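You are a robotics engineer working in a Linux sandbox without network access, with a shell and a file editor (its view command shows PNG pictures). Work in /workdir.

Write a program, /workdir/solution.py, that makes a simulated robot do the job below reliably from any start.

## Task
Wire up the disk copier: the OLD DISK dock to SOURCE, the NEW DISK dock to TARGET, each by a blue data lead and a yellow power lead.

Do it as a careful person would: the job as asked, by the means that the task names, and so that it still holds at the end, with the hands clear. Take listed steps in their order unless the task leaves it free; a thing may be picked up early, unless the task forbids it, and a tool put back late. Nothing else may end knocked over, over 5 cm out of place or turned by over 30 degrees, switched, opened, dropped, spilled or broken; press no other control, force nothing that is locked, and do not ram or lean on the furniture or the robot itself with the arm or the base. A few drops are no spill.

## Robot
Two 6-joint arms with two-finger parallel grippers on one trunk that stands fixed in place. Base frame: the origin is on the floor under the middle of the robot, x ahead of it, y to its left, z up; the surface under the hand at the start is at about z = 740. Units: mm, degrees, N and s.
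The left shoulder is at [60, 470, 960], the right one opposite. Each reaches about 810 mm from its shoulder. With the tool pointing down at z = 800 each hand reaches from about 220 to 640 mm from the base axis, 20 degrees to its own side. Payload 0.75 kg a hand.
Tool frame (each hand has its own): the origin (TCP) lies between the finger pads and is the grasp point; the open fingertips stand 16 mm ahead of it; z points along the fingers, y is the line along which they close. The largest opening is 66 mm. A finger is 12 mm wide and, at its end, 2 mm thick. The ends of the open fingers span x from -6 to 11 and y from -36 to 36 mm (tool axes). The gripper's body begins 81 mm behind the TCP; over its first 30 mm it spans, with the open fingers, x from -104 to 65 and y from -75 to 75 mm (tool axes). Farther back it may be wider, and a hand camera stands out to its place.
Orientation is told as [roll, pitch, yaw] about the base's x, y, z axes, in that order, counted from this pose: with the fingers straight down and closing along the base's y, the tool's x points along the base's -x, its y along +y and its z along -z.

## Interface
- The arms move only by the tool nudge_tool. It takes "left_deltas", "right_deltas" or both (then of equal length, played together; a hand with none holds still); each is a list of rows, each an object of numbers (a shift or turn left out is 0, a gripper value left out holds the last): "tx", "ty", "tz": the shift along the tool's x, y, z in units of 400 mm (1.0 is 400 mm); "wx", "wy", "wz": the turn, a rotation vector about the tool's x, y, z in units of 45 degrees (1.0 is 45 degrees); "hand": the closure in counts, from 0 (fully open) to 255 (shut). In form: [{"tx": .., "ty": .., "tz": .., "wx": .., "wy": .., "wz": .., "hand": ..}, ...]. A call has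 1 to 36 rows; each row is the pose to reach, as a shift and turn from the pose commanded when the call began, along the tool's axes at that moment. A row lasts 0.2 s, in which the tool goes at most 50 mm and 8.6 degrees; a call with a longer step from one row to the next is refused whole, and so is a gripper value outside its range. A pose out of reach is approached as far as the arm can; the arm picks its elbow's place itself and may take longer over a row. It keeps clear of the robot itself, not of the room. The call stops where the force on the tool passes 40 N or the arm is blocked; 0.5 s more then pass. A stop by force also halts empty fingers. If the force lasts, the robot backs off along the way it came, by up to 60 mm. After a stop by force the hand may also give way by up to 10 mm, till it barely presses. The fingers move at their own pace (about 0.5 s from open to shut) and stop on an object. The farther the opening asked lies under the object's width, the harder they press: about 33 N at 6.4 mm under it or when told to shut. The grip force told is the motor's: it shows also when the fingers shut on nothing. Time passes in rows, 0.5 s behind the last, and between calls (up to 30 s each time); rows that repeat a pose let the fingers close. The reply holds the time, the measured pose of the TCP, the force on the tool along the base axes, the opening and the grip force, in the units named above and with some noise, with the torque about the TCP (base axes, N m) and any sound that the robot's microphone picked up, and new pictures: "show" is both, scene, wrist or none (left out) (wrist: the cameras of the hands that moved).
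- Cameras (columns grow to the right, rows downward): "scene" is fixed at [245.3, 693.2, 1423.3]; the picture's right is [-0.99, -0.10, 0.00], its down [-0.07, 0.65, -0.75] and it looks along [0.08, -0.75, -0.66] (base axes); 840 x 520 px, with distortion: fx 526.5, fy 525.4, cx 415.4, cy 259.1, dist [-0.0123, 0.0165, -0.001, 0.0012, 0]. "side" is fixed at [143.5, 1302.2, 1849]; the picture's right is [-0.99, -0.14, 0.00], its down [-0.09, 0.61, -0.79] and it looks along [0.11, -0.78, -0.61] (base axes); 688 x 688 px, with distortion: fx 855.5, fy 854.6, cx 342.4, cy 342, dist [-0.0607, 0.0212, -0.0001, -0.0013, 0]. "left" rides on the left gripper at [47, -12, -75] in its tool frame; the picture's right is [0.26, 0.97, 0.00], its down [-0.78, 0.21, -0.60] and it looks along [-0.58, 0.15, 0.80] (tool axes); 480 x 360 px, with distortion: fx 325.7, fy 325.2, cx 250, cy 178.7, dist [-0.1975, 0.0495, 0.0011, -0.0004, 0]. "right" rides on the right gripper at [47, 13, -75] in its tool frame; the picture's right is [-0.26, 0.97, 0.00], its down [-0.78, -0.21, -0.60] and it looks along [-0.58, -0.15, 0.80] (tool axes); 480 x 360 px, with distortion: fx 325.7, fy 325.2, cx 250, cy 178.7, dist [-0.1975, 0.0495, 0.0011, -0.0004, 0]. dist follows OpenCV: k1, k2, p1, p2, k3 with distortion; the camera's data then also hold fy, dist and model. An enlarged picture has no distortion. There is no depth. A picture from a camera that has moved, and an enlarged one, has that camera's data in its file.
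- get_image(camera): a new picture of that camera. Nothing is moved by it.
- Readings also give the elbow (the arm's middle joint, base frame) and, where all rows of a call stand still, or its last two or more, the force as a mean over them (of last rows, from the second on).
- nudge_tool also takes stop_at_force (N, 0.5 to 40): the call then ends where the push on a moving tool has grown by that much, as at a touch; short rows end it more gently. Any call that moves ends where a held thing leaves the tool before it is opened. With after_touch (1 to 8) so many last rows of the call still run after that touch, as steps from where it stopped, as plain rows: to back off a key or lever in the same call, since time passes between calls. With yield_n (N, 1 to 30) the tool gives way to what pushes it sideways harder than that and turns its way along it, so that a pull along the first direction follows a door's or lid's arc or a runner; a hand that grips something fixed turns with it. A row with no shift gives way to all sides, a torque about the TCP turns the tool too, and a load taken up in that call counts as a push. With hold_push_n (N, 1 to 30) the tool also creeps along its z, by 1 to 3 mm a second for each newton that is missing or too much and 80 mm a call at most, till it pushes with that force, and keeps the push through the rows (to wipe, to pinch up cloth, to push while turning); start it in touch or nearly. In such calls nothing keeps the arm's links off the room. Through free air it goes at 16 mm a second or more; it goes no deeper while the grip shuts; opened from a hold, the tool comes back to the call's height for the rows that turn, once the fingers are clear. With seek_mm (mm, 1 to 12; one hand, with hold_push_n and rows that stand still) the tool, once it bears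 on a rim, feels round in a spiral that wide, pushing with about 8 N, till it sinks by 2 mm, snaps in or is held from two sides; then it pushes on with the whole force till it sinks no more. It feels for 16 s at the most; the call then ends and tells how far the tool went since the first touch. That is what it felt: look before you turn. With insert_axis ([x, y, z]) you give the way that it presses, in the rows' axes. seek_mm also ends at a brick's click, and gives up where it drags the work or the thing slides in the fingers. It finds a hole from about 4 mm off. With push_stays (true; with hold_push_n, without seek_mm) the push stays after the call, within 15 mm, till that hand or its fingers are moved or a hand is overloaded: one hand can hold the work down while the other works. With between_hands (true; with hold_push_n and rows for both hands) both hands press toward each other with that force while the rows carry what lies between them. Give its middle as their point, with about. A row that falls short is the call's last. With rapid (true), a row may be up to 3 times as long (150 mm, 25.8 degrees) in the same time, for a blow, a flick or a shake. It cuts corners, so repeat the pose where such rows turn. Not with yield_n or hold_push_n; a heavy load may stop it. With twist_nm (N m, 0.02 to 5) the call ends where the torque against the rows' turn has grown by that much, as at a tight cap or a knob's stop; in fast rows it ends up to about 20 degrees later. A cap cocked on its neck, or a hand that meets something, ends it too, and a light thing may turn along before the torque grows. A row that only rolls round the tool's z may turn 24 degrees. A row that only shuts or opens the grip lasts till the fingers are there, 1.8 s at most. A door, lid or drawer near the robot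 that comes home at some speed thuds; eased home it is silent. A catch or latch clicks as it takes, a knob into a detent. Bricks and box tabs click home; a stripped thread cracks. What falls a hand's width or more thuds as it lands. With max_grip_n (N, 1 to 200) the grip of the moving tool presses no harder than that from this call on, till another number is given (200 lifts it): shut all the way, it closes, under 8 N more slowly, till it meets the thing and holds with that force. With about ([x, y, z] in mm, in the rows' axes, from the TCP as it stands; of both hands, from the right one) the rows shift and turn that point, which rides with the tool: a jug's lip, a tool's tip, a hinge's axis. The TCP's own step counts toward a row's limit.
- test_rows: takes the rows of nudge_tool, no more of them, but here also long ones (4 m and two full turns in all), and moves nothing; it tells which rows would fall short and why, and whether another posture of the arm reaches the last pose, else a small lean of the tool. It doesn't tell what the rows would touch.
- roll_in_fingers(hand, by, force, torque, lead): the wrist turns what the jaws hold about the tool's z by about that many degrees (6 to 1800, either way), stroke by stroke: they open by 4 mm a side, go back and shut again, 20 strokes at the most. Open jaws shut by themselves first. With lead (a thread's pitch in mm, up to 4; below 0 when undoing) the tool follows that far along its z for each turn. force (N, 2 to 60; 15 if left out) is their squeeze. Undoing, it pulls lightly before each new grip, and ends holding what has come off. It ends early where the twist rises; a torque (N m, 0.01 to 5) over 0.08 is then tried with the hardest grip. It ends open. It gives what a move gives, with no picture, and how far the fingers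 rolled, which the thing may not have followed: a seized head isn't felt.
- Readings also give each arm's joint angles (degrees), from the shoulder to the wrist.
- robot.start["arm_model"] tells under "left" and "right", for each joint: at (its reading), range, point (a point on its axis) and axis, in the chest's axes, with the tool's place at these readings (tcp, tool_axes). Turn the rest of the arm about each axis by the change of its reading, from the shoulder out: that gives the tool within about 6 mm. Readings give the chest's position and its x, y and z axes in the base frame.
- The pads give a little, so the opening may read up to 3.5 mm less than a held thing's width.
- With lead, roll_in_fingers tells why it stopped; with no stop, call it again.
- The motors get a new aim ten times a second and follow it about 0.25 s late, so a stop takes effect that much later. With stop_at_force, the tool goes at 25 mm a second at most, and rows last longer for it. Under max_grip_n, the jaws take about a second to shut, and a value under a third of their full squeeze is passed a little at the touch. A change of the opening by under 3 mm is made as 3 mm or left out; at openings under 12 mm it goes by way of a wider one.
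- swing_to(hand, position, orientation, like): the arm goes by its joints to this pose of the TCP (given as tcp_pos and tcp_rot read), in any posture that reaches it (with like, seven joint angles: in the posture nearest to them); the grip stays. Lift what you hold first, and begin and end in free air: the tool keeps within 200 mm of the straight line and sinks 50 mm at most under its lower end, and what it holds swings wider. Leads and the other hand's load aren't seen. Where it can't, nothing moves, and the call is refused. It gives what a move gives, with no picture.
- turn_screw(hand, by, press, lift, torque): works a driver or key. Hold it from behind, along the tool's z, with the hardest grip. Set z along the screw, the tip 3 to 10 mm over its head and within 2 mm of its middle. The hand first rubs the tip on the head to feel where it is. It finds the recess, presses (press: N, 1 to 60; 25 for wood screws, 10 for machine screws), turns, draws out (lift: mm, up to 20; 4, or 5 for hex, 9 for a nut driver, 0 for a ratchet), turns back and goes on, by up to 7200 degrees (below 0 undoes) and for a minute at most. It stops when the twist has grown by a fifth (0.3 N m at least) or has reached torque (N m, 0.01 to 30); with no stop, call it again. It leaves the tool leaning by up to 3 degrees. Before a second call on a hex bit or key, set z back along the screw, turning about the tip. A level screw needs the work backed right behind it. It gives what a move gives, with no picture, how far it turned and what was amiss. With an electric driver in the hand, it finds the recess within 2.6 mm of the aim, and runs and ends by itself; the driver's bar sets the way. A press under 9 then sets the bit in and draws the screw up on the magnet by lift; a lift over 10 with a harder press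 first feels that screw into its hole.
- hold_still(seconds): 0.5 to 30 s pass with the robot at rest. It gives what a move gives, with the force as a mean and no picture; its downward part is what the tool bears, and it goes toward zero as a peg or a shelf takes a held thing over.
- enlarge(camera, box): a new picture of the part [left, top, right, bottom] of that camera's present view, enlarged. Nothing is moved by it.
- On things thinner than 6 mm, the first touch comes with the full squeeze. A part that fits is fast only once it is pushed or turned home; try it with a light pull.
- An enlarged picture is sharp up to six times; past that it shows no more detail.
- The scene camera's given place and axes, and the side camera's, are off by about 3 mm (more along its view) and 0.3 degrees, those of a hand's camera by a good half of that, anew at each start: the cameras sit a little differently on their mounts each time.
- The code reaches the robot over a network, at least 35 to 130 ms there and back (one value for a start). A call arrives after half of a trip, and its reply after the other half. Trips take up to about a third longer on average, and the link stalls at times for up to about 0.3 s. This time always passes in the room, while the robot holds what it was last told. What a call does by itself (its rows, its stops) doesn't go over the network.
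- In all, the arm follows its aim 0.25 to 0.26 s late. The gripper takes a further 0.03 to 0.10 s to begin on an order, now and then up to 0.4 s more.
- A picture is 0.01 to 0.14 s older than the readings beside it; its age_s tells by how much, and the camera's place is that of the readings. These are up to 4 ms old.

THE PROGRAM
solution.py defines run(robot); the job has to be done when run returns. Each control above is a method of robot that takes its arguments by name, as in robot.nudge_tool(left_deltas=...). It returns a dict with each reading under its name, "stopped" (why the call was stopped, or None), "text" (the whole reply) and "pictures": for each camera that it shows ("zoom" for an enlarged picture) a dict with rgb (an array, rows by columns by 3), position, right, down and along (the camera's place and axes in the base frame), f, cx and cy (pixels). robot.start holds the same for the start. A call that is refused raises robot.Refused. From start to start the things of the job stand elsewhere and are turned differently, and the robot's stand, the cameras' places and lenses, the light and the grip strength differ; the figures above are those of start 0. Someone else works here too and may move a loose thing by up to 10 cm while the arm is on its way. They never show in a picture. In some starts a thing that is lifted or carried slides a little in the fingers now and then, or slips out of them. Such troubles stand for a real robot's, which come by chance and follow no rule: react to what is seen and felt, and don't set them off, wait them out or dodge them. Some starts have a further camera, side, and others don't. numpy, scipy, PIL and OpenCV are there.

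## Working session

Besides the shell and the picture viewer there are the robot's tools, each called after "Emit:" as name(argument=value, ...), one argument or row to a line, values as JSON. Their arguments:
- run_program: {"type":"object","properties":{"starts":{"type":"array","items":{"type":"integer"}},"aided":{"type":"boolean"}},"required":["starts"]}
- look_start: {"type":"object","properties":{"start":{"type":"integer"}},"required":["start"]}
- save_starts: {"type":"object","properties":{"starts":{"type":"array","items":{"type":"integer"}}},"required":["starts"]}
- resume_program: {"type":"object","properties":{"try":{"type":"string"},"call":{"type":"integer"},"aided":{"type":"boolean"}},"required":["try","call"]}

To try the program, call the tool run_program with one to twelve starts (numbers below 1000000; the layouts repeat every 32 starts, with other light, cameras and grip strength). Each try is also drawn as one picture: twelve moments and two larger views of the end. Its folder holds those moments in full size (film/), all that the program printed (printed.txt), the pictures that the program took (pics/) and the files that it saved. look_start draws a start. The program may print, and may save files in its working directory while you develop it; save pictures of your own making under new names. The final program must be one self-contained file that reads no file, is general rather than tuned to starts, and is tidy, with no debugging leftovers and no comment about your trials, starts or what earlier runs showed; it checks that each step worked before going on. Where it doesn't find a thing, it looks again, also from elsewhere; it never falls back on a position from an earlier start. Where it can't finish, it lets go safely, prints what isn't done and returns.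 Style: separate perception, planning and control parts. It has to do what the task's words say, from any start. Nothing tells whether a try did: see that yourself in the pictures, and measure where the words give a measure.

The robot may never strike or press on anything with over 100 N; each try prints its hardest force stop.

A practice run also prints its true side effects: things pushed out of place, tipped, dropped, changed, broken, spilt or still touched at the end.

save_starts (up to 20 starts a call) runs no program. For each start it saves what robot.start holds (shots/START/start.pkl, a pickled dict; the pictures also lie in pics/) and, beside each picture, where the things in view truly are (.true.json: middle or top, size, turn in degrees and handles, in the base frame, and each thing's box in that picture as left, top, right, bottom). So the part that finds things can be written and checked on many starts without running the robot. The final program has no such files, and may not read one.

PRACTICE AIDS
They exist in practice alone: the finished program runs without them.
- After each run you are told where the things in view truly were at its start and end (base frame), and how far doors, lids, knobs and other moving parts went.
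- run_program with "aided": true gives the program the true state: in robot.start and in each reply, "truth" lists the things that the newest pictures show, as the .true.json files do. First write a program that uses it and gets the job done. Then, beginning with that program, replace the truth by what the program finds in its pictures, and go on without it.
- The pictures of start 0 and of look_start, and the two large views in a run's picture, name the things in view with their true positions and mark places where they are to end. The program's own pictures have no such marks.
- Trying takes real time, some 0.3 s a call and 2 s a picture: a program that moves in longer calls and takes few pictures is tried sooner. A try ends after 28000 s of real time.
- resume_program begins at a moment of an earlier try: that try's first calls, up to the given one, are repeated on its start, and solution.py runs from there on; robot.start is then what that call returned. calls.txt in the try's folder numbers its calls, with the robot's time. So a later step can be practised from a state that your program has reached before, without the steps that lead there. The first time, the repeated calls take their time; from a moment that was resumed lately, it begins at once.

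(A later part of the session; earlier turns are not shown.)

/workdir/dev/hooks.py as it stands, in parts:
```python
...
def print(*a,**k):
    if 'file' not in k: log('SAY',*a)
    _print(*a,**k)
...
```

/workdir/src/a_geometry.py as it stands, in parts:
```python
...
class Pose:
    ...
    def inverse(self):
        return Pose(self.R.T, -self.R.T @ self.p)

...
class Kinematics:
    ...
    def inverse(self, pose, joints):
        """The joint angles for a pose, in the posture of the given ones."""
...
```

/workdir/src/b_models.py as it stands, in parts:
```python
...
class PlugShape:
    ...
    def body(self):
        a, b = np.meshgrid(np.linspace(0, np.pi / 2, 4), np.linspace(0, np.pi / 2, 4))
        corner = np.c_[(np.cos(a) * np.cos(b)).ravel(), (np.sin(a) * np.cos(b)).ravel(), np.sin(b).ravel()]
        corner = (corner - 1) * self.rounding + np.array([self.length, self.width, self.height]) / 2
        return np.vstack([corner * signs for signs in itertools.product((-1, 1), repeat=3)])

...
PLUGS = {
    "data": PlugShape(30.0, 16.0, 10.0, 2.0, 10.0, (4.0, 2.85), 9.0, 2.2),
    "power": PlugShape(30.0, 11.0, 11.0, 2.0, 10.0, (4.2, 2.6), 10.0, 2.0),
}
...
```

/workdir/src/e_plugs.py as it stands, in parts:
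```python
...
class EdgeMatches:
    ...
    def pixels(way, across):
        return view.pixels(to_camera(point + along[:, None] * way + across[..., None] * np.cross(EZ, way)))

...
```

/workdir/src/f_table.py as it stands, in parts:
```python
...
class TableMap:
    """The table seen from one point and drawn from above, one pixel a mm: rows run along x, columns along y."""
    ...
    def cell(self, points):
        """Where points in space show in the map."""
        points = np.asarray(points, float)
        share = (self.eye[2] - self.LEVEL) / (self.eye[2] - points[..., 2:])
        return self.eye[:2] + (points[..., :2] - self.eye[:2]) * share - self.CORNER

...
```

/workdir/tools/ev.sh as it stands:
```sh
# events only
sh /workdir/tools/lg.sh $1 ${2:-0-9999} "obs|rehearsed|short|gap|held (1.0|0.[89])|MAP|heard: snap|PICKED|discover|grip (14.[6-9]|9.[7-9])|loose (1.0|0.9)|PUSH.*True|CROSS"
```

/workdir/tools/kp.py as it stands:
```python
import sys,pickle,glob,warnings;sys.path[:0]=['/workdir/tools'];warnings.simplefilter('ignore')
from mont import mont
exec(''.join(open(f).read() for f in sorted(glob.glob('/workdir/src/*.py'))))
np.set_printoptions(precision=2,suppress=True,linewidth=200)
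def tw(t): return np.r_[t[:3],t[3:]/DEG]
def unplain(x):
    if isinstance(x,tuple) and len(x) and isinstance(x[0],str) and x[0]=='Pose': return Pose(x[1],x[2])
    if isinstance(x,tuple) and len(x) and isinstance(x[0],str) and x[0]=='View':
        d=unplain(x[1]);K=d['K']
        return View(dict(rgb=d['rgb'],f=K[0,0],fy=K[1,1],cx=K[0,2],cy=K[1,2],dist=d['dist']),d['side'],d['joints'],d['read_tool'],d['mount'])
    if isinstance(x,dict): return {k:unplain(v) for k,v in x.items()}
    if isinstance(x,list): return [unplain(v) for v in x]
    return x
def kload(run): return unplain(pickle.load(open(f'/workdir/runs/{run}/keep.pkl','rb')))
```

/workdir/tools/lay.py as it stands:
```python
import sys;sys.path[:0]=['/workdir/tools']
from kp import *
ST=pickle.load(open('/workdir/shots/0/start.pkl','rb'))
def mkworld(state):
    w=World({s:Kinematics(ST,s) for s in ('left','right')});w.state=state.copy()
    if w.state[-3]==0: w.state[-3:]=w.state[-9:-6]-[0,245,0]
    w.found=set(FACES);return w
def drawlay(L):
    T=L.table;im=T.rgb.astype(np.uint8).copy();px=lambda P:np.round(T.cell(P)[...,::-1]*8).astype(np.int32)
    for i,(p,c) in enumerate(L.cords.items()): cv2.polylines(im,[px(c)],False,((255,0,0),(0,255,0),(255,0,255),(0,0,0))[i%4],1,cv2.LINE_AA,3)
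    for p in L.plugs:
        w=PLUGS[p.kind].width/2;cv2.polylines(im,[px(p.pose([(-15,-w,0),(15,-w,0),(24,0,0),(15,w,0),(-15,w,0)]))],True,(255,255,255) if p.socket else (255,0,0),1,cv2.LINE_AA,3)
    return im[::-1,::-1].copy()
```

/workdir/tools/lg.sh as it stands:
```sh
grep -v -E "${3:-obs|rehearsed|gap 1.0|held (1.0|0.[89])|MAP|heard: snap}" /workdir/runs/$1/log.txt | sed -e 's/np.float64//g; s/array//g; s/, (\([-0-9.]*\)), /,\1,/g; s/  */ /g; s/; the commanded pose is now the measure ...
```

Emit:
run_program(
  starts=[20,21,22,23,25,26,27,28,29,30],
)

```text
start 20: the program ran to its end; ended at 659 s after 511 calls; force stops 0; side effects: none; picture: runs/025_start20/film.png
truly, at the start (base frame, mm): blue data lead middle [303.0, 91.0, 744.0]; blue data plug middle [415.0, 137.0, 745.0], turned -96.0 degrees; blue data plug middle [399.0, 19.0, 745.0], turned -98.0 degrees; blue data lead middle [314.0, -57.0, 743.0]; blue data plug middle [429.0, -20.0, 745.0], turned -102.0 degrees; blue data plug middle [404.0, -138.0, 745.0], turned -102.0 degrees; yellow power lead middle [340.0, 199.0, 743.0]; yellow power plug middle [403.0, 303.0, 745.0], turned -62.0 degrees; yellow power plug middle [460.0, 197.0, 745.0], turned -59.0 degrees; yellow power lead middle [347.0, -193.0, 743.0]; yellow power plug middle [467.0, -206.0, 745.0], turned -126.0 degrees; yellow power plug middle [398.0, -303.0, 745.0], turned -126.0 degrees
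truly, at the end (base frame, mm): blue data lead middle [407.0, 139.0, 774.0]; blue data plug middle [494.0, 260.0, 792.0], turned -89.0 degrees; blue data plug middle [494.0, 19.0, 792.0], turned -92.0 degrees; blue data lead middle [408.0, -159.0, 772.0]; blue data plug middle [494.0, -38.0, 792.0], turned -89.0 degrees; blue data plug middle [494.0, -280.0, 791.0], turned -90.0 degrees; yellow power lead middle [396.0, 139.0, 767.0]; yellow power plug middle [495.0, 210.0, 793.0], turned -90.0 degrees; yellow power plug middle [495.0, 70.0, 792.0], turned -90.0 degrees; yellow power lead middle [395.0, -160.0, 767.0]; yellow power plug middle [495.0, -90.0, 792.0], turned -90.0 degrees; yellow power plug middle [495.0, -230.0, 792.0], turned -90.0 degrees; vented base cover middle [210.0, 525.0, 747.0], turned -90.0 degrees; blue screw stand middle [370.0, 560.0, 745.0], turned -90.0 degrees; cover screw middle [370.0, 605.0, 752.0], turned -90.0 degrees; electric cross screwdriver middle [429.0, 750.0, 899.0], turned -90.0 degrees
Trying again: another cord has come along with the plug
All four leads are plugged in.
dS x dO pS pO pT pN dN dT dN real 1003 s

start 21: the program ran to its end; ended at 560 s after 445 calls; force stops 0; side effects: none; picture: runs/025_start21/film.png
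truly, at the start (base frame, mm): blue data lead middle [347.0, 45.0, 743.0]; blue data plug middle [439.0, 124.0, 745.0], turned -79.0 degrees; blue data plug middle [461.0, 6.0, 745.0], turned -79.0 degrees; blue data lead middle [304.0, -78.0, 743.0]; blue data plug middle [420.0, -47.0, 745.0], turned -105.0 degrees; blue data plug middle [390.0, -163.0, 745.0], turned -105.0 degrees; yellow power lead middle [344.0, 304.0, 743.0]; yellow power plug middle [459.0, 339.0, 745.0], turned -103.0 degrees; yellow power plug middle [433.0, 222.0, 745.0], turned -103.0 degrees; yellow power lead middle [288.0, -209.0, 743.0]; yellow power plug middle [353.0, -106.0, 746.0], turned -63.0 degrees; yellow power plug middle [409.0, -213.0, 745.0], turned -62.0 degrees
truly, at the end (base frame, mm): blue data lead middle [408.0, 139.0, 774.0]; blue data plug middle [494.0, 260.0, 793.0], turned -90.0 degrees; blue data plug middle [494.0, 18.0, 792.0], turned -91.0 degrees; blue data lead middle [408.0, -159.0, 775.0]; blue data plug middle [494.0, -38.0, 792.0], turned -90.0 degrees; blue data plug middle [494.0, -280.0, 792.0], turned -90.0 degrees; yellow power lead middle [395.0, 141.0, 766.0]; yellow power plug middle [495.0, 210.0, 792.0], turned -90.0 degrees; yellow power plug middle [495.0, 70.0, 792.0], turned -90.0 degrees; yellow power lead middle [394.0, -160.0, 768.0]; yellow power plug middle [495.0, -90.0, 792.0], turned -89.0 degrees; yellow power plug middle [495.0, -230.0, 792.0], turned -90.0 degrees; vented base cover middle [210.0, 525.0, 747.0], turned -90.0 degrees; blue screw stand middle [370.0, 560.0, 745.0], turned -90.0 degrees; electric cross screwdriver middle [429.0, 750.0, 899.0], turned -90.0 degrees; electric cross screwdriver shaft middle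 [430.0, 750.0, 795.0], turned to 0.0 degrees (shut 0.0, open 360.0)
truly, parts that move: way bar (green end pushed in: it drives in; red: o slides from -5 (shut) to 5 (open) mm: 5 at the start, 5 to 5 on the way, 5 at the end; electric cross screwdriver shaft turns from 0 (shut) to 360 (open) degrees: 0 at the start, 0 to 0 on the way, 0 at the end
All four leads are plugged in.
pS pO dS dO pT pN dT dN real 841 s

start 22: the program ran to its end; ended at 714 s after 534 calls; force stops 0; side effects: none; picture: runs/025_start22/film.png
truly, at the start (base frame, mm): blue data lead middle [292.0, 92.0, 743.0]; blue data plug middle [397.0, 153.0, 745.0], turned -89.0 degrees; blue data plug middle [398.0, 33.0, 745.0], turned -89.0 degrees; blue data lead middle [326.0, -105.0, 743.0]; blue data plug middle [422.0, -31.0, 745.0], turned -82.0 degrees; blue data plug middle [438.0, -150.0, 745.0], turned -82.0 degrees; yellow power lead middle [302.0, 287.0, 743.0]; yellow power plug middle [422.0, 303.0, 745.0], turned -112.0 degrees; yellow power plug middle [377.0, 191.0, 745.0], turned -112.0 degrees; yellow power lead middle [304.0, -289.0, 743.0]; yellow power plug middle [387.0, -200.0, 745.0], turned -73.0 degrees; yellow power plug middle [422.0, -315.0, 745.0], turned -73.0 degrees
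truly, at the end (base frame, mm): blue data lead middle [409.0, 139.0, 773.0]; blue data plug middle [494.0, 260.0, 793.0], turned -90.0 degrees; blue data plug middle [494.0, 18.0, 792.0], turned -91.0 degrees; blue data lead middle [408.0, -159.0, 773.0]; blue data plug middle [494.0, -39.0, 792.0], turned -89.0 degrees; blue data plug middle [494.0, -280.0, 793.0], turned -90.0 degrees; yellow power lead middle [397.0, 157.0, 767.0]; yellow power plug middle [494.0, 210.0, 792.0], turned -91.0 degrees; yellow power plug middle [494.0, 71.0, 792.0], turned -92.0 degrees; yellow power lead middle [395.0, -160.0, 766.0]; yellow power plug middle [495.0, -90.0, 792.0], turned -90.0 degrees; yellow power plug middle [494.0, -230.0, 791.0], turned -90.0 degrees; vented base cover middle [210.0, 525.0, 747.0], turned -90.0 degrees; electric cross screwdriver middle [429.0, 750.0, 899.0], turned -90.0 degrees; way bar (green end pushed in: it drives in; red: o middle [424.0, 750.0, 848.0], slid to 5.0 (shut -5.0, open 5.0); tool block middle [430.0, 750.0, 775.0], turned -90.0 degrees
truly, parts that move: way bar (green end pushed in: it drives in; red: o slides from -5 (shut) to 5 (open) mm: 5 at the start, 5 to 5 on the way, 5 at the end
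Trying again: another cord has come along with the plug
Trying again: the fingers didn't shut on the plug
All four leads are plugged in.
pS pO dO dS x dO pT pN dT dN real 1041 s

start 23: the program ran to its end; ended at 699 s after 502 calls; force stops 0; side effects: none; picture: runs/025_start23/film.png
truly, at the start (base frame, mm): blue data lead middle [315.0, 102.0, 743.0]; blue data plug middle [430.0, 137.0, 745.0], turned -103.0 degrees; blue data plug middle [404.0, 20.0, 745.0], turned -103.0 degrees; blue data lead middle [318.0, -71.0, 743.0]; blue data plug middle [432.0, -31.0, 745.0], turned -101.0 degrees; blue data plug middle [409.0, -149.0, 745.0], turned -101.0 degrees; yellow power lead middle [303.0, 305.0, 743.0]; yellow power plug middle [423.0, 289.0, 745.0], turned -127.0 degrees; yellow power plug middle [350.0, 194.0, 745.0], turned -127.0 degrees; yellow power lead middle [334.0, -333.0, 743.0]; yellow power plug middle [412.0, -240.0, 745.0], turned -70.0 degrees; yellow power plug middle [454.0, -353.0, 745.0], turned -70.0 degrees
truly, at the end (base frame, mm): blue data lead middle [408.0, 139.0, 774.0]; blue data plug middle [494.0, 260.0, 792.0], turned -89.0 degrees; blue data plug middle [494.0, 18.0, 792.0], turned -90.0 degrees; blue data lead middle [408.0, -159.0, 774.0]; blue data plug middle [494.0, -39.0, 792.0], turned -89.0 degrees; blue data plug middle [494.0, -280.0, 792.0], turned -90.0 degrees; yellow power lead middle [395.0, 141.0, 767.0]; yellow power plug middle [495.0, 210.0, 792.0], turned -90.0 degrees; yellow power plug middle [495.0, 70.0, 792.0], turned -90.0 degrees; yellow power lead middle [395.0, -161.0, 767.0]; yellow power plug middle [495.0, -90.0, 792.0], turned -90.0 degrees; yellow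 power plug middle [495.0, -230.0, 792.0], turned -90.0 degrees; vented base cover middle [210.0, 525.0, 747.0], turned -90.0 degrees; blue screw stand middle [370.0, 560.0, 745.0], turned -90.0 degrees; electric cross screwdriver middle [429.0, 750.0, 899.0], turned -90.0 degrees; way bar (green end pushed in: it drives in; red: o middle [424.0, 750.0, 848.0], slid to 5.0 (shut -5.0, open 5.0)
truly, parts that move: way bar (green end pushed in: it drives in; red: o slides from -5 (shut) to 5 (open) mm: 5 at the start, 5 to 5 on the way, 5 at the end
Trying again: held like this, the plug can't go in
All four leads are plugged in.
pS pO dO dS pT pN dT dN dN real 1044 s

start 25: the program ran to its end; ended at 597 s after 462 calls; force stops 0; side effects: none; picture: runs/025_start25/film.png
truly, at the start (base frame, mm): blue data lead middle [240.0, 26.0, 743.0]; blue data plug middle [360.0, 43.0, 745.0], turned -112.0 degrees; blue data plug middle [315.0, -69.0, 745.0], turned -112.0 degrees; blue data lead middle [302.0, -100.0, 743.0]; blue data plug middle [394.0, -41.0, 745.0], turned -78.0 degrees; blue data plug middle [418.0, -159.0, 745.0], turned -78.0 degrees; yellow power lead middle [304.0, 235.0, 743.0]; yellow power plug middle [371.0, 335.0, 745.0], turned -64.0 degrees; yellow power plug middle [424.0, 228.0, 745.0], turned -64.0 degrees; yellow power lead middle [255.0, -301.0, 743.0]; yellow power plug middle [347.0, -223.0, 745.0], turned -80.0 degrees; yellow power plug middle [369.0, -341.0, 745.0], turned -80.0 degrees
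truly, at the end (base frame, mm): blue data lead middle [357.0, 140.0, 777.0]; blue data plug middle [444.0, 260.0, 793.0], turned -90.0 degrees; blue data plug middle [444.0, 19.0, 792.0], turned -91.0 degrees; blue data lead middle [360.0, -153.0, 772.0]; blue data plug middle [444.0, -38.0, 792.0], turned -90.0 degrees; blue data plug middle [444.0, -280.0, 792.0], turned -91.0 degrees; yellow power lead middle [345.0, 140.0, 767.0]; yellow power plug middle [445.0, 210.0, 792.0], turned -90.0 degrees; yellow power plug middle [444.0, 70.0, 792.0], turned -90.0 degrees; yellow power lead middle [346.0, -159.0, 764.0]; yellow power plug middle [445.0, -90.0, 792.0], turned -90.0 degrees; yellow power plug middle [445.0, -230.0, 792.0], turned -90.0 degrees; vented base cover middle [160.0, 525.0, 747.0], turned -90.0 degrees; electric cross screwdriver middle [379.0, 750.0, 899.0], turned -90.0 degrees; electric cross screwdriver shaft middle [380.0, 750.0, 795.0], turned to 0.0 degrees (shut 0.0, open 360.0); tool block middle [380.0, 750.0, 775.0], turned -90.0 degrees
truly, parts that move: electric cross screwdriver shaft turns from 0 (shut) to 360 (open) degrees: 0 at the start, 0 to 0 on the way, 0 at the end; way bar (green end pushed in: it drives in; red: o slides from -5 (shut) to 5 (open) mm: 5 at the start, 5 to 5 on the way, 5 at the end
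All four leads are plugged in.
pS pO dS dO pT pN dN dT real 902 s

start 26: the program ran to its end; ended at 810 s after 589 calls; force stops 0; side effects: none; picture: runs/025_start26/film.png
truly, at the start (base frame, mm): blue data lead middle [306.0, 56.0, 743.0]; blue data plug middle [405.0, 125.0, 745.0], turned -85.0 degrees; blue data plug middle [416.0, 6.0, 745.0], turned -85.0 degrees; blue data lead middle [327.0, -106.0, 743.0]; blue data plug middle [424.0, -35.0, 745.0], turned -84.0 degrees; blue data plug middle [437.0, -155.0, 745.0], turned -84.0 degrees; yellow power lead middle [305.0, 249.0, 743.0]; yellow power plug middle [422.0, 280.0, 745.0], turned -105.0 degrees; yellow power plug middle [392.0, 164.0, 745.0], turned -105.0 degrees; yellow power lead middle [354.0, -310.0, 743.0]; yellow power plug middle [463.0, -258.0, 745.0], turned -94.0 degrees; yellow power plug middle [454.0, -378.0, 745.0], turned -94.0 degrees
truly, at the end (base frame, mm): blue data lead middle [408.0, 139.0, 775.0]; blue data plug middle [494.0, 260.0, 793.0], turned -90.0 degrees; blue data plug middle [494.0, 18.0, 792.0], turned -91.0 degrees; blue data lead middle [411.0, -142.0, 771.0]; blue data plug middle [494.0, -38.0, 791.0], turned -90.0 degrees; blue data plug middle [494.0, -279.0, 792.0], turned -94.0 degrees; yellow power lead middle [395.0, 143.0, 768.0]; yellow power plug middle [495.0, 210.0, 791.0], turned -90.0 degrees; yellow power plug middle [495.0, 70.0, 792.0], turned -90.0 degrees; yellow power lead middle [396.0, -158.0, 768.0]; yellow power plug middle [494.0, -90.0, 793.0], turned -90.0 degrees; yellow power plug middle [495.0, -230.0, 792.0], turned -90.0 degrees; vented base cover middle [210.0, 525.0, 747.0],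 turned -90.0 degrees; blue screw stand middle [370.0, 560.0, 745.0], turned -90.0 degrees; electric cross screwdriver middle [429.0, 750.0, 899.0], turned -90.0 degrees; way bar (green end pushed in: it drives in; red: o middle [424.0, 750.0, 848.0], slid to 5.0 (shut -5.0, open 5.0)
truly, parts that move: way bar (green end pushed in: it drives in; red: o slides from -5 (shut) to 5 (open) mm: 5 at the start, 5 to 5 on the way, 5 at the end
All four leads are plugged in.
pS pO dS dO dT dN pm pN pdrag pm pdrag pT real 1106 s

start 27: the program ran to its end; ended at 598 s after 462 calls; force stops 0; side effects: none; picture: runs/025_start27/film.png
truly, at the start (base frame, mm): blue data lead middle [280.0, 41.0, 744.0]; blue data plug middle [406.0, 45.0, 745.0], turned -116.0 degrees; blue data plug middle [339.0, -63.0, 745.0], turned -118.0 degrees; blue data lead middle [318.0, -67.0, 743.0]; blue data plug middle [432.0, -30.0, 745.0], turned -103.0 degrees; blue data plug middle [408.0, -147.0, 745.0], turned -101.0 degrees; yellow power lead middle [312.0, 253.0, 743.0]; yellow power plug middle [398.0, 338.0, 745.0], turned -75.0 degrees; yellow power plug middle [429.0, 222.0, 745.0], turned -75.0 degrees; yellow power lead middle [309.0, -314.0, 743.0]; yellow power plug middle [399.0, -233.0, 745.0], turned -78.0 degrees; yellow power plug middle [424.0, -351.0, 745.0], turned -78.0 degrees
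truly, at the end (base frame, mm): blue data lead middle [407.0, 139.0, 776.0]; blue data plug middle [494.0, 260.0, 792.0], turned -90.0 degrees; blue data plug middle [494.0, 18.0, 792.0], turned -91.0 degrees; blue data lead middle [408.0, -159.0, 774.0]; blue data plug middle [494.0, -38.0, 793.0], turned -90.0 degrees; blue data plug middle [494.0, -280.0, 792.0], turned -91.0 degrees; yellow power lead middle [395.0, 140.0, 766.0]; yellow power plug middle [495.0, 210.0, 792.0], turned -90.0 degrees; yellow power plug middle [495.0, 70.0, 792.0], turned -90.0 degrees; yellow power lead middle [395.0, -161.0, 767.0]; yellow power plug middle [494.0, -90.0, 791.0], turned -89.0 degrees; yellow power plug middle [495.0, -230.0, 792.0], turned -90.0 degrees; vented base cover middle [210.0, 525.0, 747.0], turned -90.0 degrees; blue screw stand middle [370.0, 560.0, 745.0], turned -90.0 degrees; electric cross screwdriver middle [429.0, 750.0, 899.0], turned -90.0 degrees; way bar (green end pushed in: it drives in; red: o middle [424.0, 750.0, 848.0], slid to 5.0 (shut -5.0, open 5.0)
truly, parts that move: electric cross screwdriver shaft turns from 0 (shut) to 360 (open) degrees: 0 at the start, 0 to 0 on the way, 0 at the end; way bar (green end pushed in: it drives in; red: o slides from -5 (shut) to 5 (open) mm: 5 at the start, 5 to 5 on the way, 5 at the end
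All four leads are plugged in.
pS pO dS dO pT pN dN dT real 931 s

start 28: the program ran to its end; ended at 790 s after 577 calls; force stops 0; side effects: none; picture: runs/025_start28/film.png
truly, at the start (base frame, mm): blue data lead middle [274.0, 14.0, 743.0]; blue data plug middle [382.0, 69.0, 745.0], turned -92.0 degrees; blue data plug middle [376.0, -51.0, 745.0], turned -92.0 degrees; blue data lead middle [353.0, -115.0, 746.0]; blue data plug middle [454.0, -45.0, 745.0], turned -87.0 degrees; blue data plug middle [459.0, -165.0, 745.0], turned -87.0 degrees; yellow power lead middle [297.0, 226.0, 743.0]; yellow power plug middle [392.0, 300.0, 745.0], turned -82.0 degrees; yellow power plug middle [409.0, 181.0, 745.0], turned -82.0 degrees; yellow power lead middle [298.0, -146.0, 743.0]; yellow power plug middle [417.0, -126.0, 745.0], turned -111.0 degrees; yellow power plug middle [375.0, -239.0, 745.0], turned -111.0 degrees
truly, at the end (base frame, mm): blue data lead middle [408.0, 139.0, 777.0]; blue data plug middle [494.0, 260.0, 793.0], turned -90.0 degrees; blue data plug middle [494.0, 18.0, 792.0], turned -91.0 degrees; blue data lead middle [412.0, -157.0, 781.0]; blue data plug middle [494.0, -38.0, 793.0], turned -90.0 degrees; blue data plug middle [494.0, -280.0, 792.0], turned -90.0 degrees; yellow power lead middle [395.0, 140.0, 767.0]; yellow power plug middle [495.0, 210.0, 792.0], turned -90.0 degrees; yellow power plug middle [494.0, 70.0, 792.0], turned -90.0 degrees; yellow power lead middle [404.0, -168.0, 757.0]; yellow power plug middle [494.0, -90.0, 791.0], turned -91.0 degrees; yellow power plug middle [495.0, -230.0, 792.0], turned -90.0 degrees; vented base cover middle [210.0, 525.0, 747.0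], turned -90.0 degrees; blue screw stand middle [370.0, 560.0, 745.0], turned -90.0 degrees; electric cross screwdriver middle [429.0, 750.0, 899.0], turned -90.0 degrees; way bar (green end pushed in: it drives in; red: o middle [424.0, 750.0, 848.0], slid to 5.0 (shut -5.0, open 5.0)
truly, parts that move: way bar (green end pushed in: it drives in; red: o slides from -5 (shut) to 5 (open) mm: 5 at the start, 5 to 5 on the way, 5 at the end
Trying again: something is in the fingers' way
All four leads are plugged in.
pS pO pT pN dS ddrag dO dm dN dm dT real 1175 s

start 29: the program ran to its end; ended at 694 s after 545 calls; force stops 0; side effects: none; picture: runs/025_start29/film.png
truly, at the start (base frame, mm): blue data lead middle [322.0, 15.0, 743.0]; blue data plug middle [405.0, 103.0, 745.0], turned -73.0 degrees; blue data plug middle [440.0, -11.0, 745.0], turned -73.0 degrees; blue data lead middle [292.0, 85.0, 744.0]; blue data plug middle [386.0, 162.0, 745.0], turned -80.0 degrees; blue data plug middle [406.0, 43.0, 745.0], turned -80.0 degrees; yellow power lead middle [330.0, 343.0, 743.0]; yellow power plug middle [447.0, 372.0, 745.0], turned -106.0 degrees; yellow power plug middle [414.0, 257.0, 745.0], turned -106.0 degrees; yellow power lead middle [324.0, -203.0, 743.0]; yellow power plug middle [428.0, -141.0, 745.0], turned -89.0 degrees; yellow power plug middle [431.0, -261.0, 745.0], turned -89.0 degrees
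truly, at the end (base frame, mm): blue data lead middle [408.0, -59.0, 773.0]; blue data plug middle [494.0, 62.0, 792.0], turned -89.0 degrees; blue data plug middle [494.0, -180.0, 792.0], turned -90.0 degrees; blue data lead middle [408.0, 240.0, 777.0]; blue data plug middle [494.0, 360.0, 793.0], turned -90.0 degrees; blue data plug middle [494.0, 119.0, 792.0], turned -91.0 degrees; yellow power lead middle [395.0, 240.0, 767.0]; yellow power plug middle [495.0, 310.0, 792.0], turned -90.0 degrees; yellow power plug middle [495.0, 170.0, 792.0], turned -90.0 degrees; yellow power lead middle [395.0, -60.0, 766.0]; yellow power plug middle [495.0, 10.0, 792.0], turned -90.0 degrees; yellow power plug middle [495.0, -130.0, 792.0], turned -90.0 degrees; vented base cover middle [210.0, 625.0, 747.0], turned -90.0 degrees; blue screw stand middle [370.0, 660.0, 745.0], turned -90.0 degrees
truly, parts that move: electric cross screwdriver shaft turns from 0 (shut) to 360 (open) degrees: 0 at the start, 0 to 0 on the way, 0 at the end
Trying again: held like this, the plug can't go in
All four leads are plugged in.
pS pO dS ddrag dO dm dO pT pN dT x dN real 1027 s

start 30: the program ran to its end; ended at 652 s after 498 calls; force stops 0; side effects: none; picture: runs/025_start30/film.png
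truly, at the start (base frame, mm): blue data lead middle [332.0, -80.0, 743.0]; blue data plug middle [401.0, 19.0, 745.0], turned -65.0 degrees; blue data plug middle [452.0, -89.0, 745.0], turned -65.0 degrees; blue data lead middle [353.0, -77.0, 744.0]; blue data plug middle [465.0, -32.0, 745.0], turned -98.0 degrees; blue data plug middle [448.0, -155.0, 745.0], turned -101.0 degrees; yellow power lead middle [321.0, 189.0, 743.0]; yellow power plug middle [442.0, 180.0, 745.0], turned -124.0 degrees; yellow power plug middle [375.0, 81.0, 745.0], turned -124.0 degrees; yellow power lead middle [255.0, -160.0, 742.0]; yellow power plug middle [351.0, -86.0, 746.0], turned -83.0 degrees; yellow power plug middle [367.0, -207.0, 745.0], turned -83.0 degrees
truly, at the end (base frame, mm): blue data lead middle [407.0, 138.0, 776.0]; blue data plug middle [494.0, 260.0, 792.0], turned -89.0 degrees; blue data plug middle [494.0, 18.0, 793.0], turned -90.0 degrees; blue data lead middle [408.0, -159.0, 774.0]; blue data plug middle [494.0, -39.0, 792.0], turned -89.0 degrees; blue data plug middle [494.0, -280.0, 792.0], turned -90.0 degrees; yellow power lead middle [395.0, 140.0, 766.0]; yellow power plug middle [495.0, 210.0, 792.0], turned -90.0 degrees; yellow power plug middle [495.0, 70.0, 792.0], turned -90.0 degrees; yellow power lead middle [395.0, -161.0, 767.0]; yellow power plug middle [495.0, -90.0, 792.0], turned -90.0 degrees; yellow power plug middle [495.0, -230.0, 792.0], turned -90.0 degrees; vented base cover middle [210.0, 525.0, 747.0], turned -90.0 degrees; blue screw stand middle [370.0, 560.0, 745.0], turned -90.0 degrees; electric cross screwdriver middle [429.0, 750.0, 899.0], turned -90.0 degrees; tool block middle [430.0, 750.0, 775.0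], turned -90.0 degrees
truly, parts that move: way bar (green end pushed in: it drives in; red: o slides from -5 (shut) to 5 (open) mm: 5 at the start, 5 to 5 on the way, 5 at the end
All four leads are plugged in.
pS pO pT pN dT dN dm dO dS real 950 s
```

```bash
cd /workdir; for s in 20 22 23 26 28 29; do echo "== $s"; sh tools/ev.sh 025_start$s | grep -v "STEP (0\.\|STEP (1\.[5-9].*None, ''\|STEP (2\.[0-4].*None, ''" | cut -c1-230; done
```

```text
== 20
73 PUSH left SOURCE data False [[0.1, -3.1, -0.0], (4,0.1,10)] end [ 0.12 -3.37 -0.15] [-9.7 5.7 1.3]
364 SAY Trying again: another cord has come along with the plug
511 SAY All four leads are plugged in.
== 22
146 SAY Trying again: another cord has come along with the plug
190 PUSH left SOURCE data False [[0.5, -2.2, -0.8], (4,0.6,9)] end [ 0.58 -2.16 -1.02] [-8.6 3.3 1.2]
219 STEP (1.2, 'data', ([406., 248., 745.]), 0, 'left', 'OLD DISK', (([403., 159., 745.]), 0), '', ([ 0.5, 0. , 14.7]),0.0,28.0, 0.4)
223 loose 0.78 None None
227 SEARCH 0.82 [-3.88 -3.15 6.78] [-14.75 -6.18 5.43]
235 grip 0.0 26.2 [ 3.3 -0.9 -1.4]
235 SAY Trying again: the fingers didn't shut on the plug
248 STEP (1.32, 'data', ([405., 246., 745.]), 0, 'left', 'OLD DISK', None, '', ([ 2.9, 0. , 14.2]),26.0,34.0, 1.32)
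256 SEARCH 0.81 [-2.07 -3.22 3.75] [-17.63 6.61 1.98]
265 grip 15.0 32.7 [-2.5 1.3 1. ]
534 SAY All four leads are plugged in.
== 23
145 loose 0.89 [ 2.36 -0.44 -2.01] [ 1.27 -1.78 -2.27]
235 STEP (3.04, 'power', ([ 413., -239., 746.]), 0, 'right', 'TARGET', None, '', ([ 0.3, 0. , 13.7]),16.0,29.0, 0.28)
399 SAY Trying again: held like this, the plug can't go in
502 SAY All four leads are plugged in.
== 26
227 STEP (3.12, 'power', ([ 461., -260., 746.]), 0, 'right', 'TARGET', (([ 426., -108., 746.]), 35), '', ([ 0.3, 0. , 14.2]),20.0,29.0, 0.0)
324 STEP (2.84, 'power', ([ 452., -377., 746.]), 0, 'right', 'NEW DISK', (([ 401., -329., 746.]), 0), '', ([ 0.3, 0. , 14.2]),20.0,29.0, 0.0)
347 STEP (3.65, 'power', ([ 403., -328., 746.]), 0, 'right', 'NEW DISK', None, '', ([ 2.8, 0. , 14.1]),31.0,29.0, 0.06)
390 STEP (3.82, 'power', ([ 465., -249., 746.]), 0, 'right', 'TARGET', (([ 424., -218., 746.]), -37), 'CORD', ([-158.4, -49. , 9.2]),-0.0,24.0, 0.76)
395 grip 2.2 33.2 [-1.3 -2.1 0.4]
398 DRAGGED (3.82, 'power', ([ 465., -249., 746.]), 0, 'right', 'TARGET', (([ 424., -218., 746.]), -37), 'CORD', ([-158.4, -49. , 9.2]),-0.0,24.0, 0.76)
407 STEP (1.27, 'power', ([ 382., -169., 746.]), 0, 'right', 'TARGET', (([351., -49., 746.]), -35), '', ([ 6.1, 0. , 16.9]),-25.0,29.0, 0.44)
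430 STEP None
439 STEP (2.28, 'power', ([376., -68., 746.]), 0, 'right', 'TARGET', (([312., -98., 746.]), 24), 'CORD', ([-40. , -0.7, 21.8]),15.0,24.0, 0.23)
448 STEP None
456 STEP None
465 STEP None
465 UNDO None
473 STEP (2.44, 'power', ([375., -68., 746.]), 0, 'right', 'TARGET', (([309., -97., 746.]), 21), 'CORD', ([-40. , -3. , 9.2]),-0.0,24.0, 0.39)
480 grip 1.9 32.9 [-0.4 -0.3 -0.3]
483 DRAGGED (2.44, 'power', ([375., -68., 746.]), 0, 'right', 'TARGET', (([309., -97., 746.]), 21), 'CORD', ([-40. , -3. , 9.2]),-0.0,24.0, 0.39)
589 SAY All four leads are plugged in.
== 28
50 STEP (3.0, 'power', ([405., 186., 746.]), 0, 'left', 'SOURCE', None, '', ([ 2.7, 0. , 13.8]),26.0,29.0, 0.0)
142 STEP (4.8, 'power', ([ 416., -124., 746.]), 0, 'right', 'TARGET', None, '', ([ 2.7, 0. , 13.8]),26.0,29.0, 0.0)
153 STEP (4.0, 'power', ([ 415., -124., 746.]), 0, 'right', 'TARGET', None, '', ([ 2.7, 0. , 13.8]),26.0,29.0, 0.0)
241 STEP (3.23, 'data', ([375., -48., 745.]), 0, 'left', 'SOURCE', None, '', ([ 2.9, 0. , 14.2]),26.0,34.0, 0.0)
292 STEP (2.44, 'data', ([378., 70., 745.]), 0, 'left', 'OLD DISK', (([313., 100., 745.]), -23), 'CORD', ([-40. , -2.1, 9.7]),-0.0,24.4, 0.08)
299 grip 2.0 33.4 [ 1.1 -1.1 0.5]
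302 DRAGGED (2.44, 'data', ([378., 70., 745.]), 0, 'left', 'OLD DISK', (([313., 100., 745.]), -23), 'CORD', ([-40. , -2.1, 9.7]),-0.0,24.4, 0.08)
354 STEP (4.11, 'data', ([ 464., -162., 745.]), 0, 'right', 'NEW DISK', (([ 425., -278., 745.]), 0), '', ([ 0.5, 0. , 14.7]),20.0,28.0, 1.07)
363 STEP (3.31, 'data', ([ 465., -160., 745.]), 0, 'right', 'NEW DISK', (([ 425., -278., 745.]), 0), '', ([ 0.5, 0. , 14.7]),20.0,28.0, 1.07)
391 loose 0.14 None None
395 SEARCH 0.73 [-2.45 2.27 10.34] [ 41.66 13.5 -20.82]
440 STEP (4.35, 'data', ([451., -56., 745.]), 0, 'right', 'TARGET', None, '', ([-2. , 0. , 16.7]),26.0,23.0, 4.35)
447 SAY Trying again: something is in the fingers' way
460 STEP (6.22, 'data', ([464., -50., 745.]), 0, 'right', 'TARGET', (([425., -36., 745.]), 0), '', ([-10.3, 0. , 24.2]),35.0,34.0, 5.48)
577 SAY All four leads are plugged in.
== 29
50 STEP (3.26, 'power', ([416., 257., 746.]), 0, 'left', 'SOURCE', None, '', ([ 2.7, 0. , 13.8]),26.0,29.0, 0.0)
143 STEP (3.15, 'data', ([409., 42., 745.]), 0, 'left', 'SOURCE', None, '', ([ 2.9, 0. , 14.2]),26.0,34.0, 0.0)
186 STEP (2.21, 'data', ([388., 162., 745.]), 0, 'left', 'OLD DISK', (([319., 180., 745.]), -12), 'CORD', ([-40.1, -0.9, 9.7]),-0.0,24.4, 0.08)
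191 grip 1.8 33.2 [ 0.5 -1. 0.1]
194 DRAGGED (2.21, 'data', ([388., 162., 745.]), 0, 'left', 'OLD DISK', (([319., 180., 745.]), -12), 'CORD', ([-40.1, -0.9, 9.7]),-0.0,24.4, 0.08)
223 SAY Trying again: held like this, the plug can't go in
242 STEP (1.03, 'data', ([434., 359., 745.]), 0, 'left', 'OLD DISK', (([430., 359., 745.]), 35), '', ([ 0.7, 0. , 12.8]),0.0,34.0, 0.26)
246 loose 0.85 [-6.38 -7. -3.26] [-1. -2.11 -4.69]
269 STEP (1.09, 'data', ([414., 358., 745.]), 0, 'left', 'OLD DISK', None, '', ([ 2.9, 0. , 14.2]),26.0,34.0, 0.88)
317 STEP (3.89, 'power', ([ 429., -142., 746.]), 0, 'right', 'TARGET', None, '', ([ 2.8, 0. , 14.1]),31.0,29.0, 0.06)
326 STEP (3.45, 'power', ([ 429., -141., 746.]), 0, 'right', 'TARGET', None, '', ([ 2.8, 0. , 14.1]),31.0,29.0, 0.06)
437 PUSH left TARGET data False [[1.6, -1.5, 0.5], (4,1.6,8), (9,1.7,13)] end [ 1.72 -1.64 0.19] [-12.7 3.2 0.9]
486 held 0.79 [-3.37 -0.01 18.8 ] [ 0.1 28.2 -0.2]
545 SAY All four leads are plugged in.
```

```bash
cd /workdir && cat > tools/heldv.py <<'E'
import sys;sys.path[:0]=['/workdir/tools']
from lay import *
from PIL import Image
ims=[]
for a in sys.argv[1:]:
    run,ns=a.split(':');H=[k for k in kload(run) if k['tag']=='held']
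    for n in ns.split(','):
        k=min(H,key=lambda k:abs(k['n']-int(n)));v=k['view'];im=v.rgb.copy()
        if k['pose'] is not None:
            o=cv2.convexHull(np.int32(v.pixels((v.mount.inverse()@k['pose'])(PLUGS[k['kind']].body()))));cv2.polylines(im,[o],True,(255,0,0),1)
        ims.append(cv2.resize(im,(400,300))[::-1,::-1]);print(run,k['n'],k['pose'] and k['pose'].p)
while len(ims)%2: ims.append(ims[0]*0)
Image.fromarray(np.vstack([np.hstack(ims[i:i+2]) for i in range(0,len(ims),2)])).save('/workdir/v.png')
E
python3 tools/heldv.py 025_start20:364 025_start22:146 025_start23:399 025_start29:223; sh tools/lg.sh 025_start20 350-366 "obs|MAP" | cut -c1-200; sh tools/lg.sh 025_start22 135-148 "obs|MAP" | cut -c1-200;  sh tools/lg.sh 025_start23 380-400 "obs|MAP" | cut -c1-200; sh tools/lg.sh 025_start29 203-224 "obs|MAP" | cut -c1-200
```

```text
025_start20 364 [ 3.33 -0.17 14.7 ]
025_start22 146 [ 5.25  0.23 13.67]
025_start23 399 [ 4.16  0.11 15.35]
025_start29 223 [ 4.29  0.24 14.35]
355 STEP (2.33, 'data', ([ 403., -145., 745.]), 0, 'right', 'NEW DISK', None, '', ([ 2.9, 0. , 14.2]),26.0,28.0, 0.45)
359 loose 1.0 [-2.51 1.42 -0.44] [-0.75 -1.06 1.48]
360 rehearsed [-0.22 1.77 0.7 ] trim [ 0.22 -1.77 -0.7 -0.14 0.05 -0.25] q [ 56. 35. 102. -39. 37. 100.]
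361 short [ 0.52 -1.56 1.24]
362 grip 14.9 32.6 [-5.5 -4. 7. ]
363 PICKED (2.33, 'data', ([ 400., -143., 745.]), -1, 'right', 'NEW DISK', None, '', ([ 2.9, 0. , 14.2]),26.0,28.0, 0.45)
364 held 0.8 [ 3.33 -0.17 14.7 ] [-0. 26.7 -0.3]
364 SAY Trying again: another cord has come along with the plug
136 STEP (1.5, 'data', ([397., 151., 745.]), 0, 'left', 'OLD DISK', None, '', ([ 2.9, 0. , 14.2]),26.0,34.0, 0.0)
140 loose 1.0 [ 0.77 2.16 -0.49] [ 0.99 -1.04 0.62]
142 rehearsed [-0.76 0.69 -0.72] trim [-0.84 2.07 -0.98 0.52 0.34 -0.03] q [ 52. 31. 110. -44. 30. 92.]
143 short [1.29 1.34 0.67]
144 grip 14.7 32.7 [-4.5 5.7 7.5]
145 PICKED (1.5, 'data', ([397., 153., 745.]), 1, 'left', 'OLD DISK', None, '', ([ 2.9, 0. , 14.2]),26.0,34.0, 0.0)
146 held 0.82 [ 5.25 0.23 13.67] [-0.1 26.7 0.1]
146 SAY Trying again: another cord has come along with the plug
383 STEP (0.0, 'data', ([ 414., -150., 745.]), 0, 'right', 'NEW DISK', None, '', ([ 2.9, 0. , 14.2]),26.0,34.0, 0.0)
387 loose 1.0 [ 0.88 1.2 -0.47] [-0.45 -0.6 -0.94]
389 rehearsed [-1.02 -0.25 -0.13] trim [ 0.64 -2.7 0.5 -0.66 0.11 -0.23] q [ 52. 35. 103. -38. 39. 95.]
390 short [ 0.6 -0.32 0.51]
391 grip 14.8 33.2 [-1. -1.5 1. ]
392 PICKED (0.0, 'data', ([ 415., -149., 745.]), 0, 'right', 'NEW DISK', None, '', ([ 2.9, 0. , 14.2]),26.0,34.0, 0.0)
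393 held 0.94 [ 4.22 0.13 15.19] [ 0.3 15.8 -0.3]
395 held 0.81 [ 4.14 0.11 15.41] [ 0.3 15.4 -0.3]
399 held 0.82 [ 4.16 0.11 15.35] [ 0.3 14.9 -0.3]
399 SAY Trying again: held like this, the plug can't go in
203 STEP (0.22, 'data', ([328., 195., 745.]), 0, 'left', 'OLD DISK', None, '', ([ 2.9, 0. , 14.2]),26.0,34.0, 0.0)
207 loose 1.0 [ 0.16 1.11 -0.01] [ 0.74 -0.76 -0.13]
208 rehearsed [ 1.51 -0.2 0.09] trim [-1.51 0.2 -0.09 0.19 0.3 0.02] q [ 61. 29. 115. -41. 44. 121.]
209 short [-0.28 1.05 1.06]
210 grip 14.7 32.8 [-3.6 3. 5.9]
211 PICKED (0.22, 'data', ([328., 196., 745.]), 1, 'left', 'OLD DISK', None, '', ([ 2.9, 0. , 14.2]),26.0,34.0, 0.0)
212 held 0.88 [ 4.05 0.31 14.06] [ 0.1 26.7 0. ]
214 held 0.84 [ 4.09 0.3 14.16] [-0. 24.8 -0.1]
218 held 0.85 [ 4.04 0.32 14.29] [ 0. 24.2 -0. ]
220 rehearsed [-0.61 0.35 0.26] trim [ 2.07 2.13 0.74 0.23 -0.43 -0.18] q [ 18. 21. 119. -25. 19. 39.]
223 held 0.83 [ 4.29 0.24 14.35] [-0. 20.3 -0. ]
223 SAY Trying again: held like this, the plug can't go in
```

View /workdir/v.png

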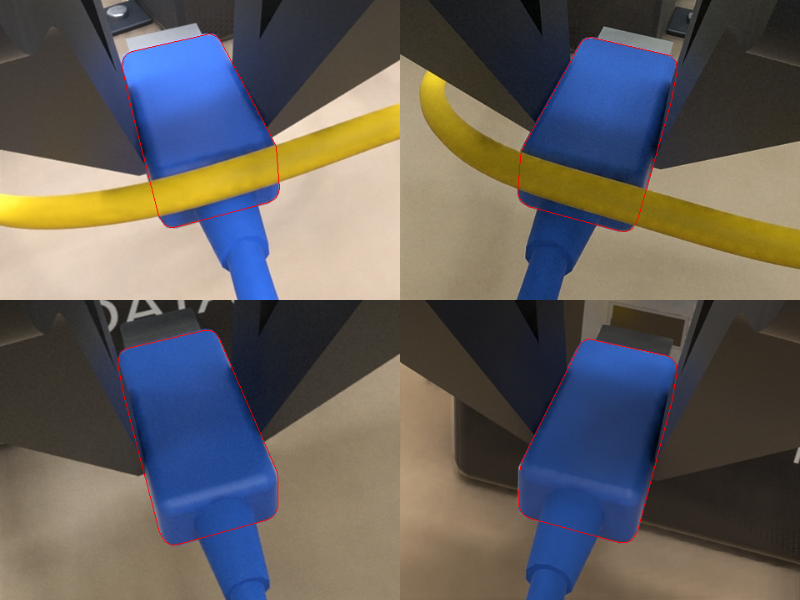

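```bash
cd /workdir && cat tools/seq.py; python3 tools/seq.py 025_start22:2,3,4,5,6 025_start26:6,7,8,9,10,11,12 025_start28:5,6,7,8,9,10,11,12,13
```

```text
import sys;sys.path[:0]=['/workdir/tools']
from lay import *
from PIL import Image
ims=[]
for a in sys.argv[1:]:
    run,_,sel=a.partition(':');M=[k for k in kload(run) if k['tag']=='map']
    for i in ([int(x) for x in sel.split(',')] if sel else range(len(M))):
        m=M[i];T=TableMap(list(zip(m['views'],m['cams'])));im=T.rgb.astype(np.uint8)[::-1,::-1][10:370,70:950]
        im=cv2.resize(im,None,fx=.55,fy=.55,interpolation=cv2.INTER_AREA);cv2.putText(im,f'{run[-7:]} {i} n{m["n"]}',(2,192),0,.4,(255,0,0));ims.append(im)
while len(ims)%3: ims.append(ims[0]*0)
Image.fromarray(np.vstack([np.hstack(ims[i:i+3]) for i in range(0,len(ims),3)])).save('/workdir/v.png')
```

View /workdir/v.png

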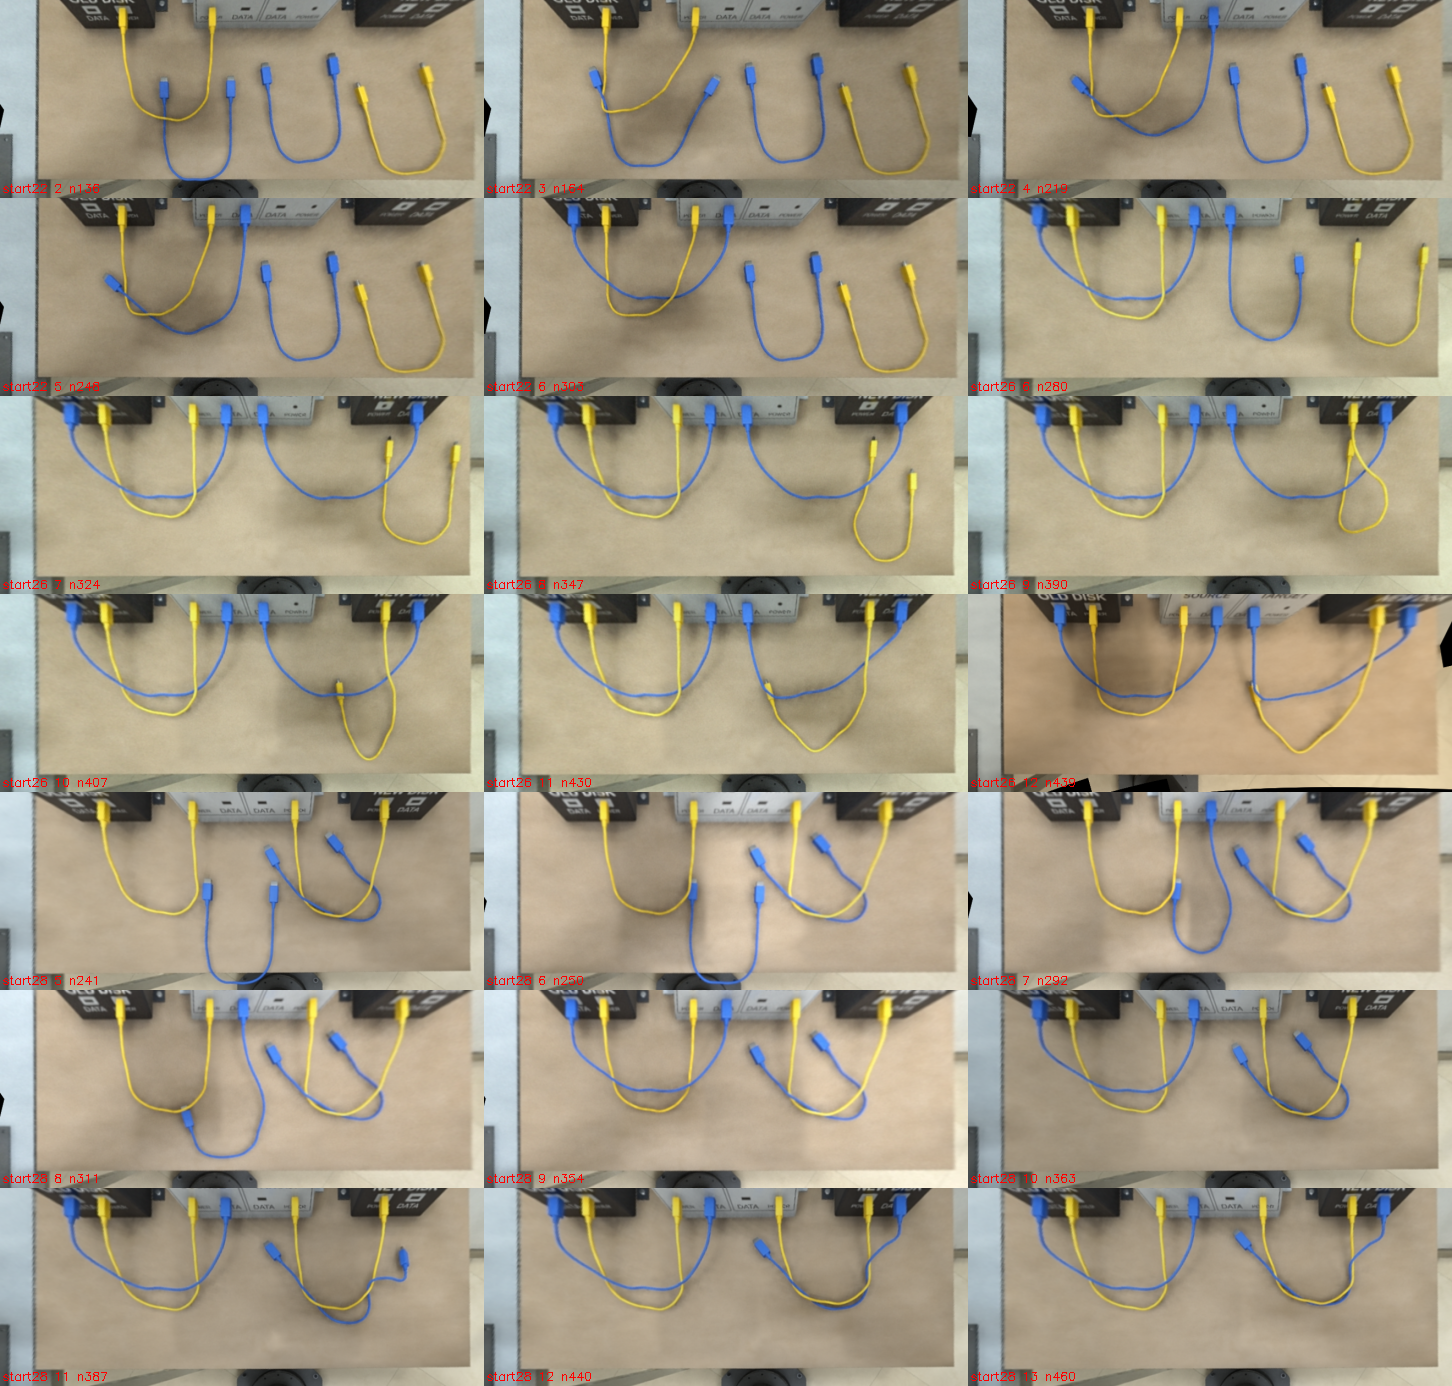

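```bash
cd /workdir && grep -a "MAP" runs/025_start26/log.txt | sed -n 11,18p | cut -c1-220; cat > tools/ramp2.py <<'E'
import sys;sys.path[:0]=['/workdir/tools']
from lay import *
from PIL import Image
run=sys.argv[1];M=[k for k in kload(run) if k['tag']=='map'];ims=[]
x0,y0=map(int,sys.argv[2].split(','))
for i in map(int,sys.argv[3:]):
    m=M[i];w=mkworld(m['state']);T=TableMap(list(zip(m['views'],m['cams'])))
    r,c=T.cell([x0,y0,745]).astype(int);ims.append(cv2.resize(T.rgb[r-45:r+45,c-40:c+40].astype(np.uint8)[::-1,::-1],None,fx=3,fy=3))
Image.fromarray(np.hstack(ims)).save('/workdir/v.png')
E
python3 tools/ramp2.py 025_start26 375,-68 11 12 13 14 15 16
```

```text
407 MAP right {'data': ([29, 193, 195], [(13, 408), (15, 404)]), 'power': ([41, 157, 201], [(20, 396), (15, 368)])} 195 [('p', 381, -168, 5, 1.09)]
430 MAP right {'data': ([34, 194, 200], [(14, 408), (20, 408)]), 'power': ([110, 270, 9419], [(20, 400)])} 492 []
439 MAP left {'data': ([59, 196, 223], [(16, 404), (43, 428)]), 'power': ([31, 149, 194], [(17, 388), (14, 384)])} 30 [('p', 375, -68, 25, 1.06)]
448 MAP right {'data': ([36, 194, 203], [(14, 408), (23, 400)]), 'power': ([112, 270, 9685], [(22, 392)])} 417 []
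456 MAP right {'data': ([43, 196, 207], [(16, 424), (27, 428)]), 'power': ([111, 270, 9930], [(21, 420)])} 405 []
465 MAP left {'data': ([50, 196, 214], [(16, 408), (34, 424)]), 'power': ([107, 270, 10169], [(17, 396)])} 103 []
473 MAP left {'data': ([59, 196, 223], [(16, 404), (43, 428)]), 'power': ([31, 149, 194], [(17, 388), (14, 384)])} 30 [('p', 374, -68, 25, 1.06)]
492 MAP right {'data': ([33, 193, 200], [(13, 408), (20, 408)]), 'power': ([37, 143, 198], [(20, 396), (12, 368)])} 142 [('p', 313, -98, 40, 1.02)]
```

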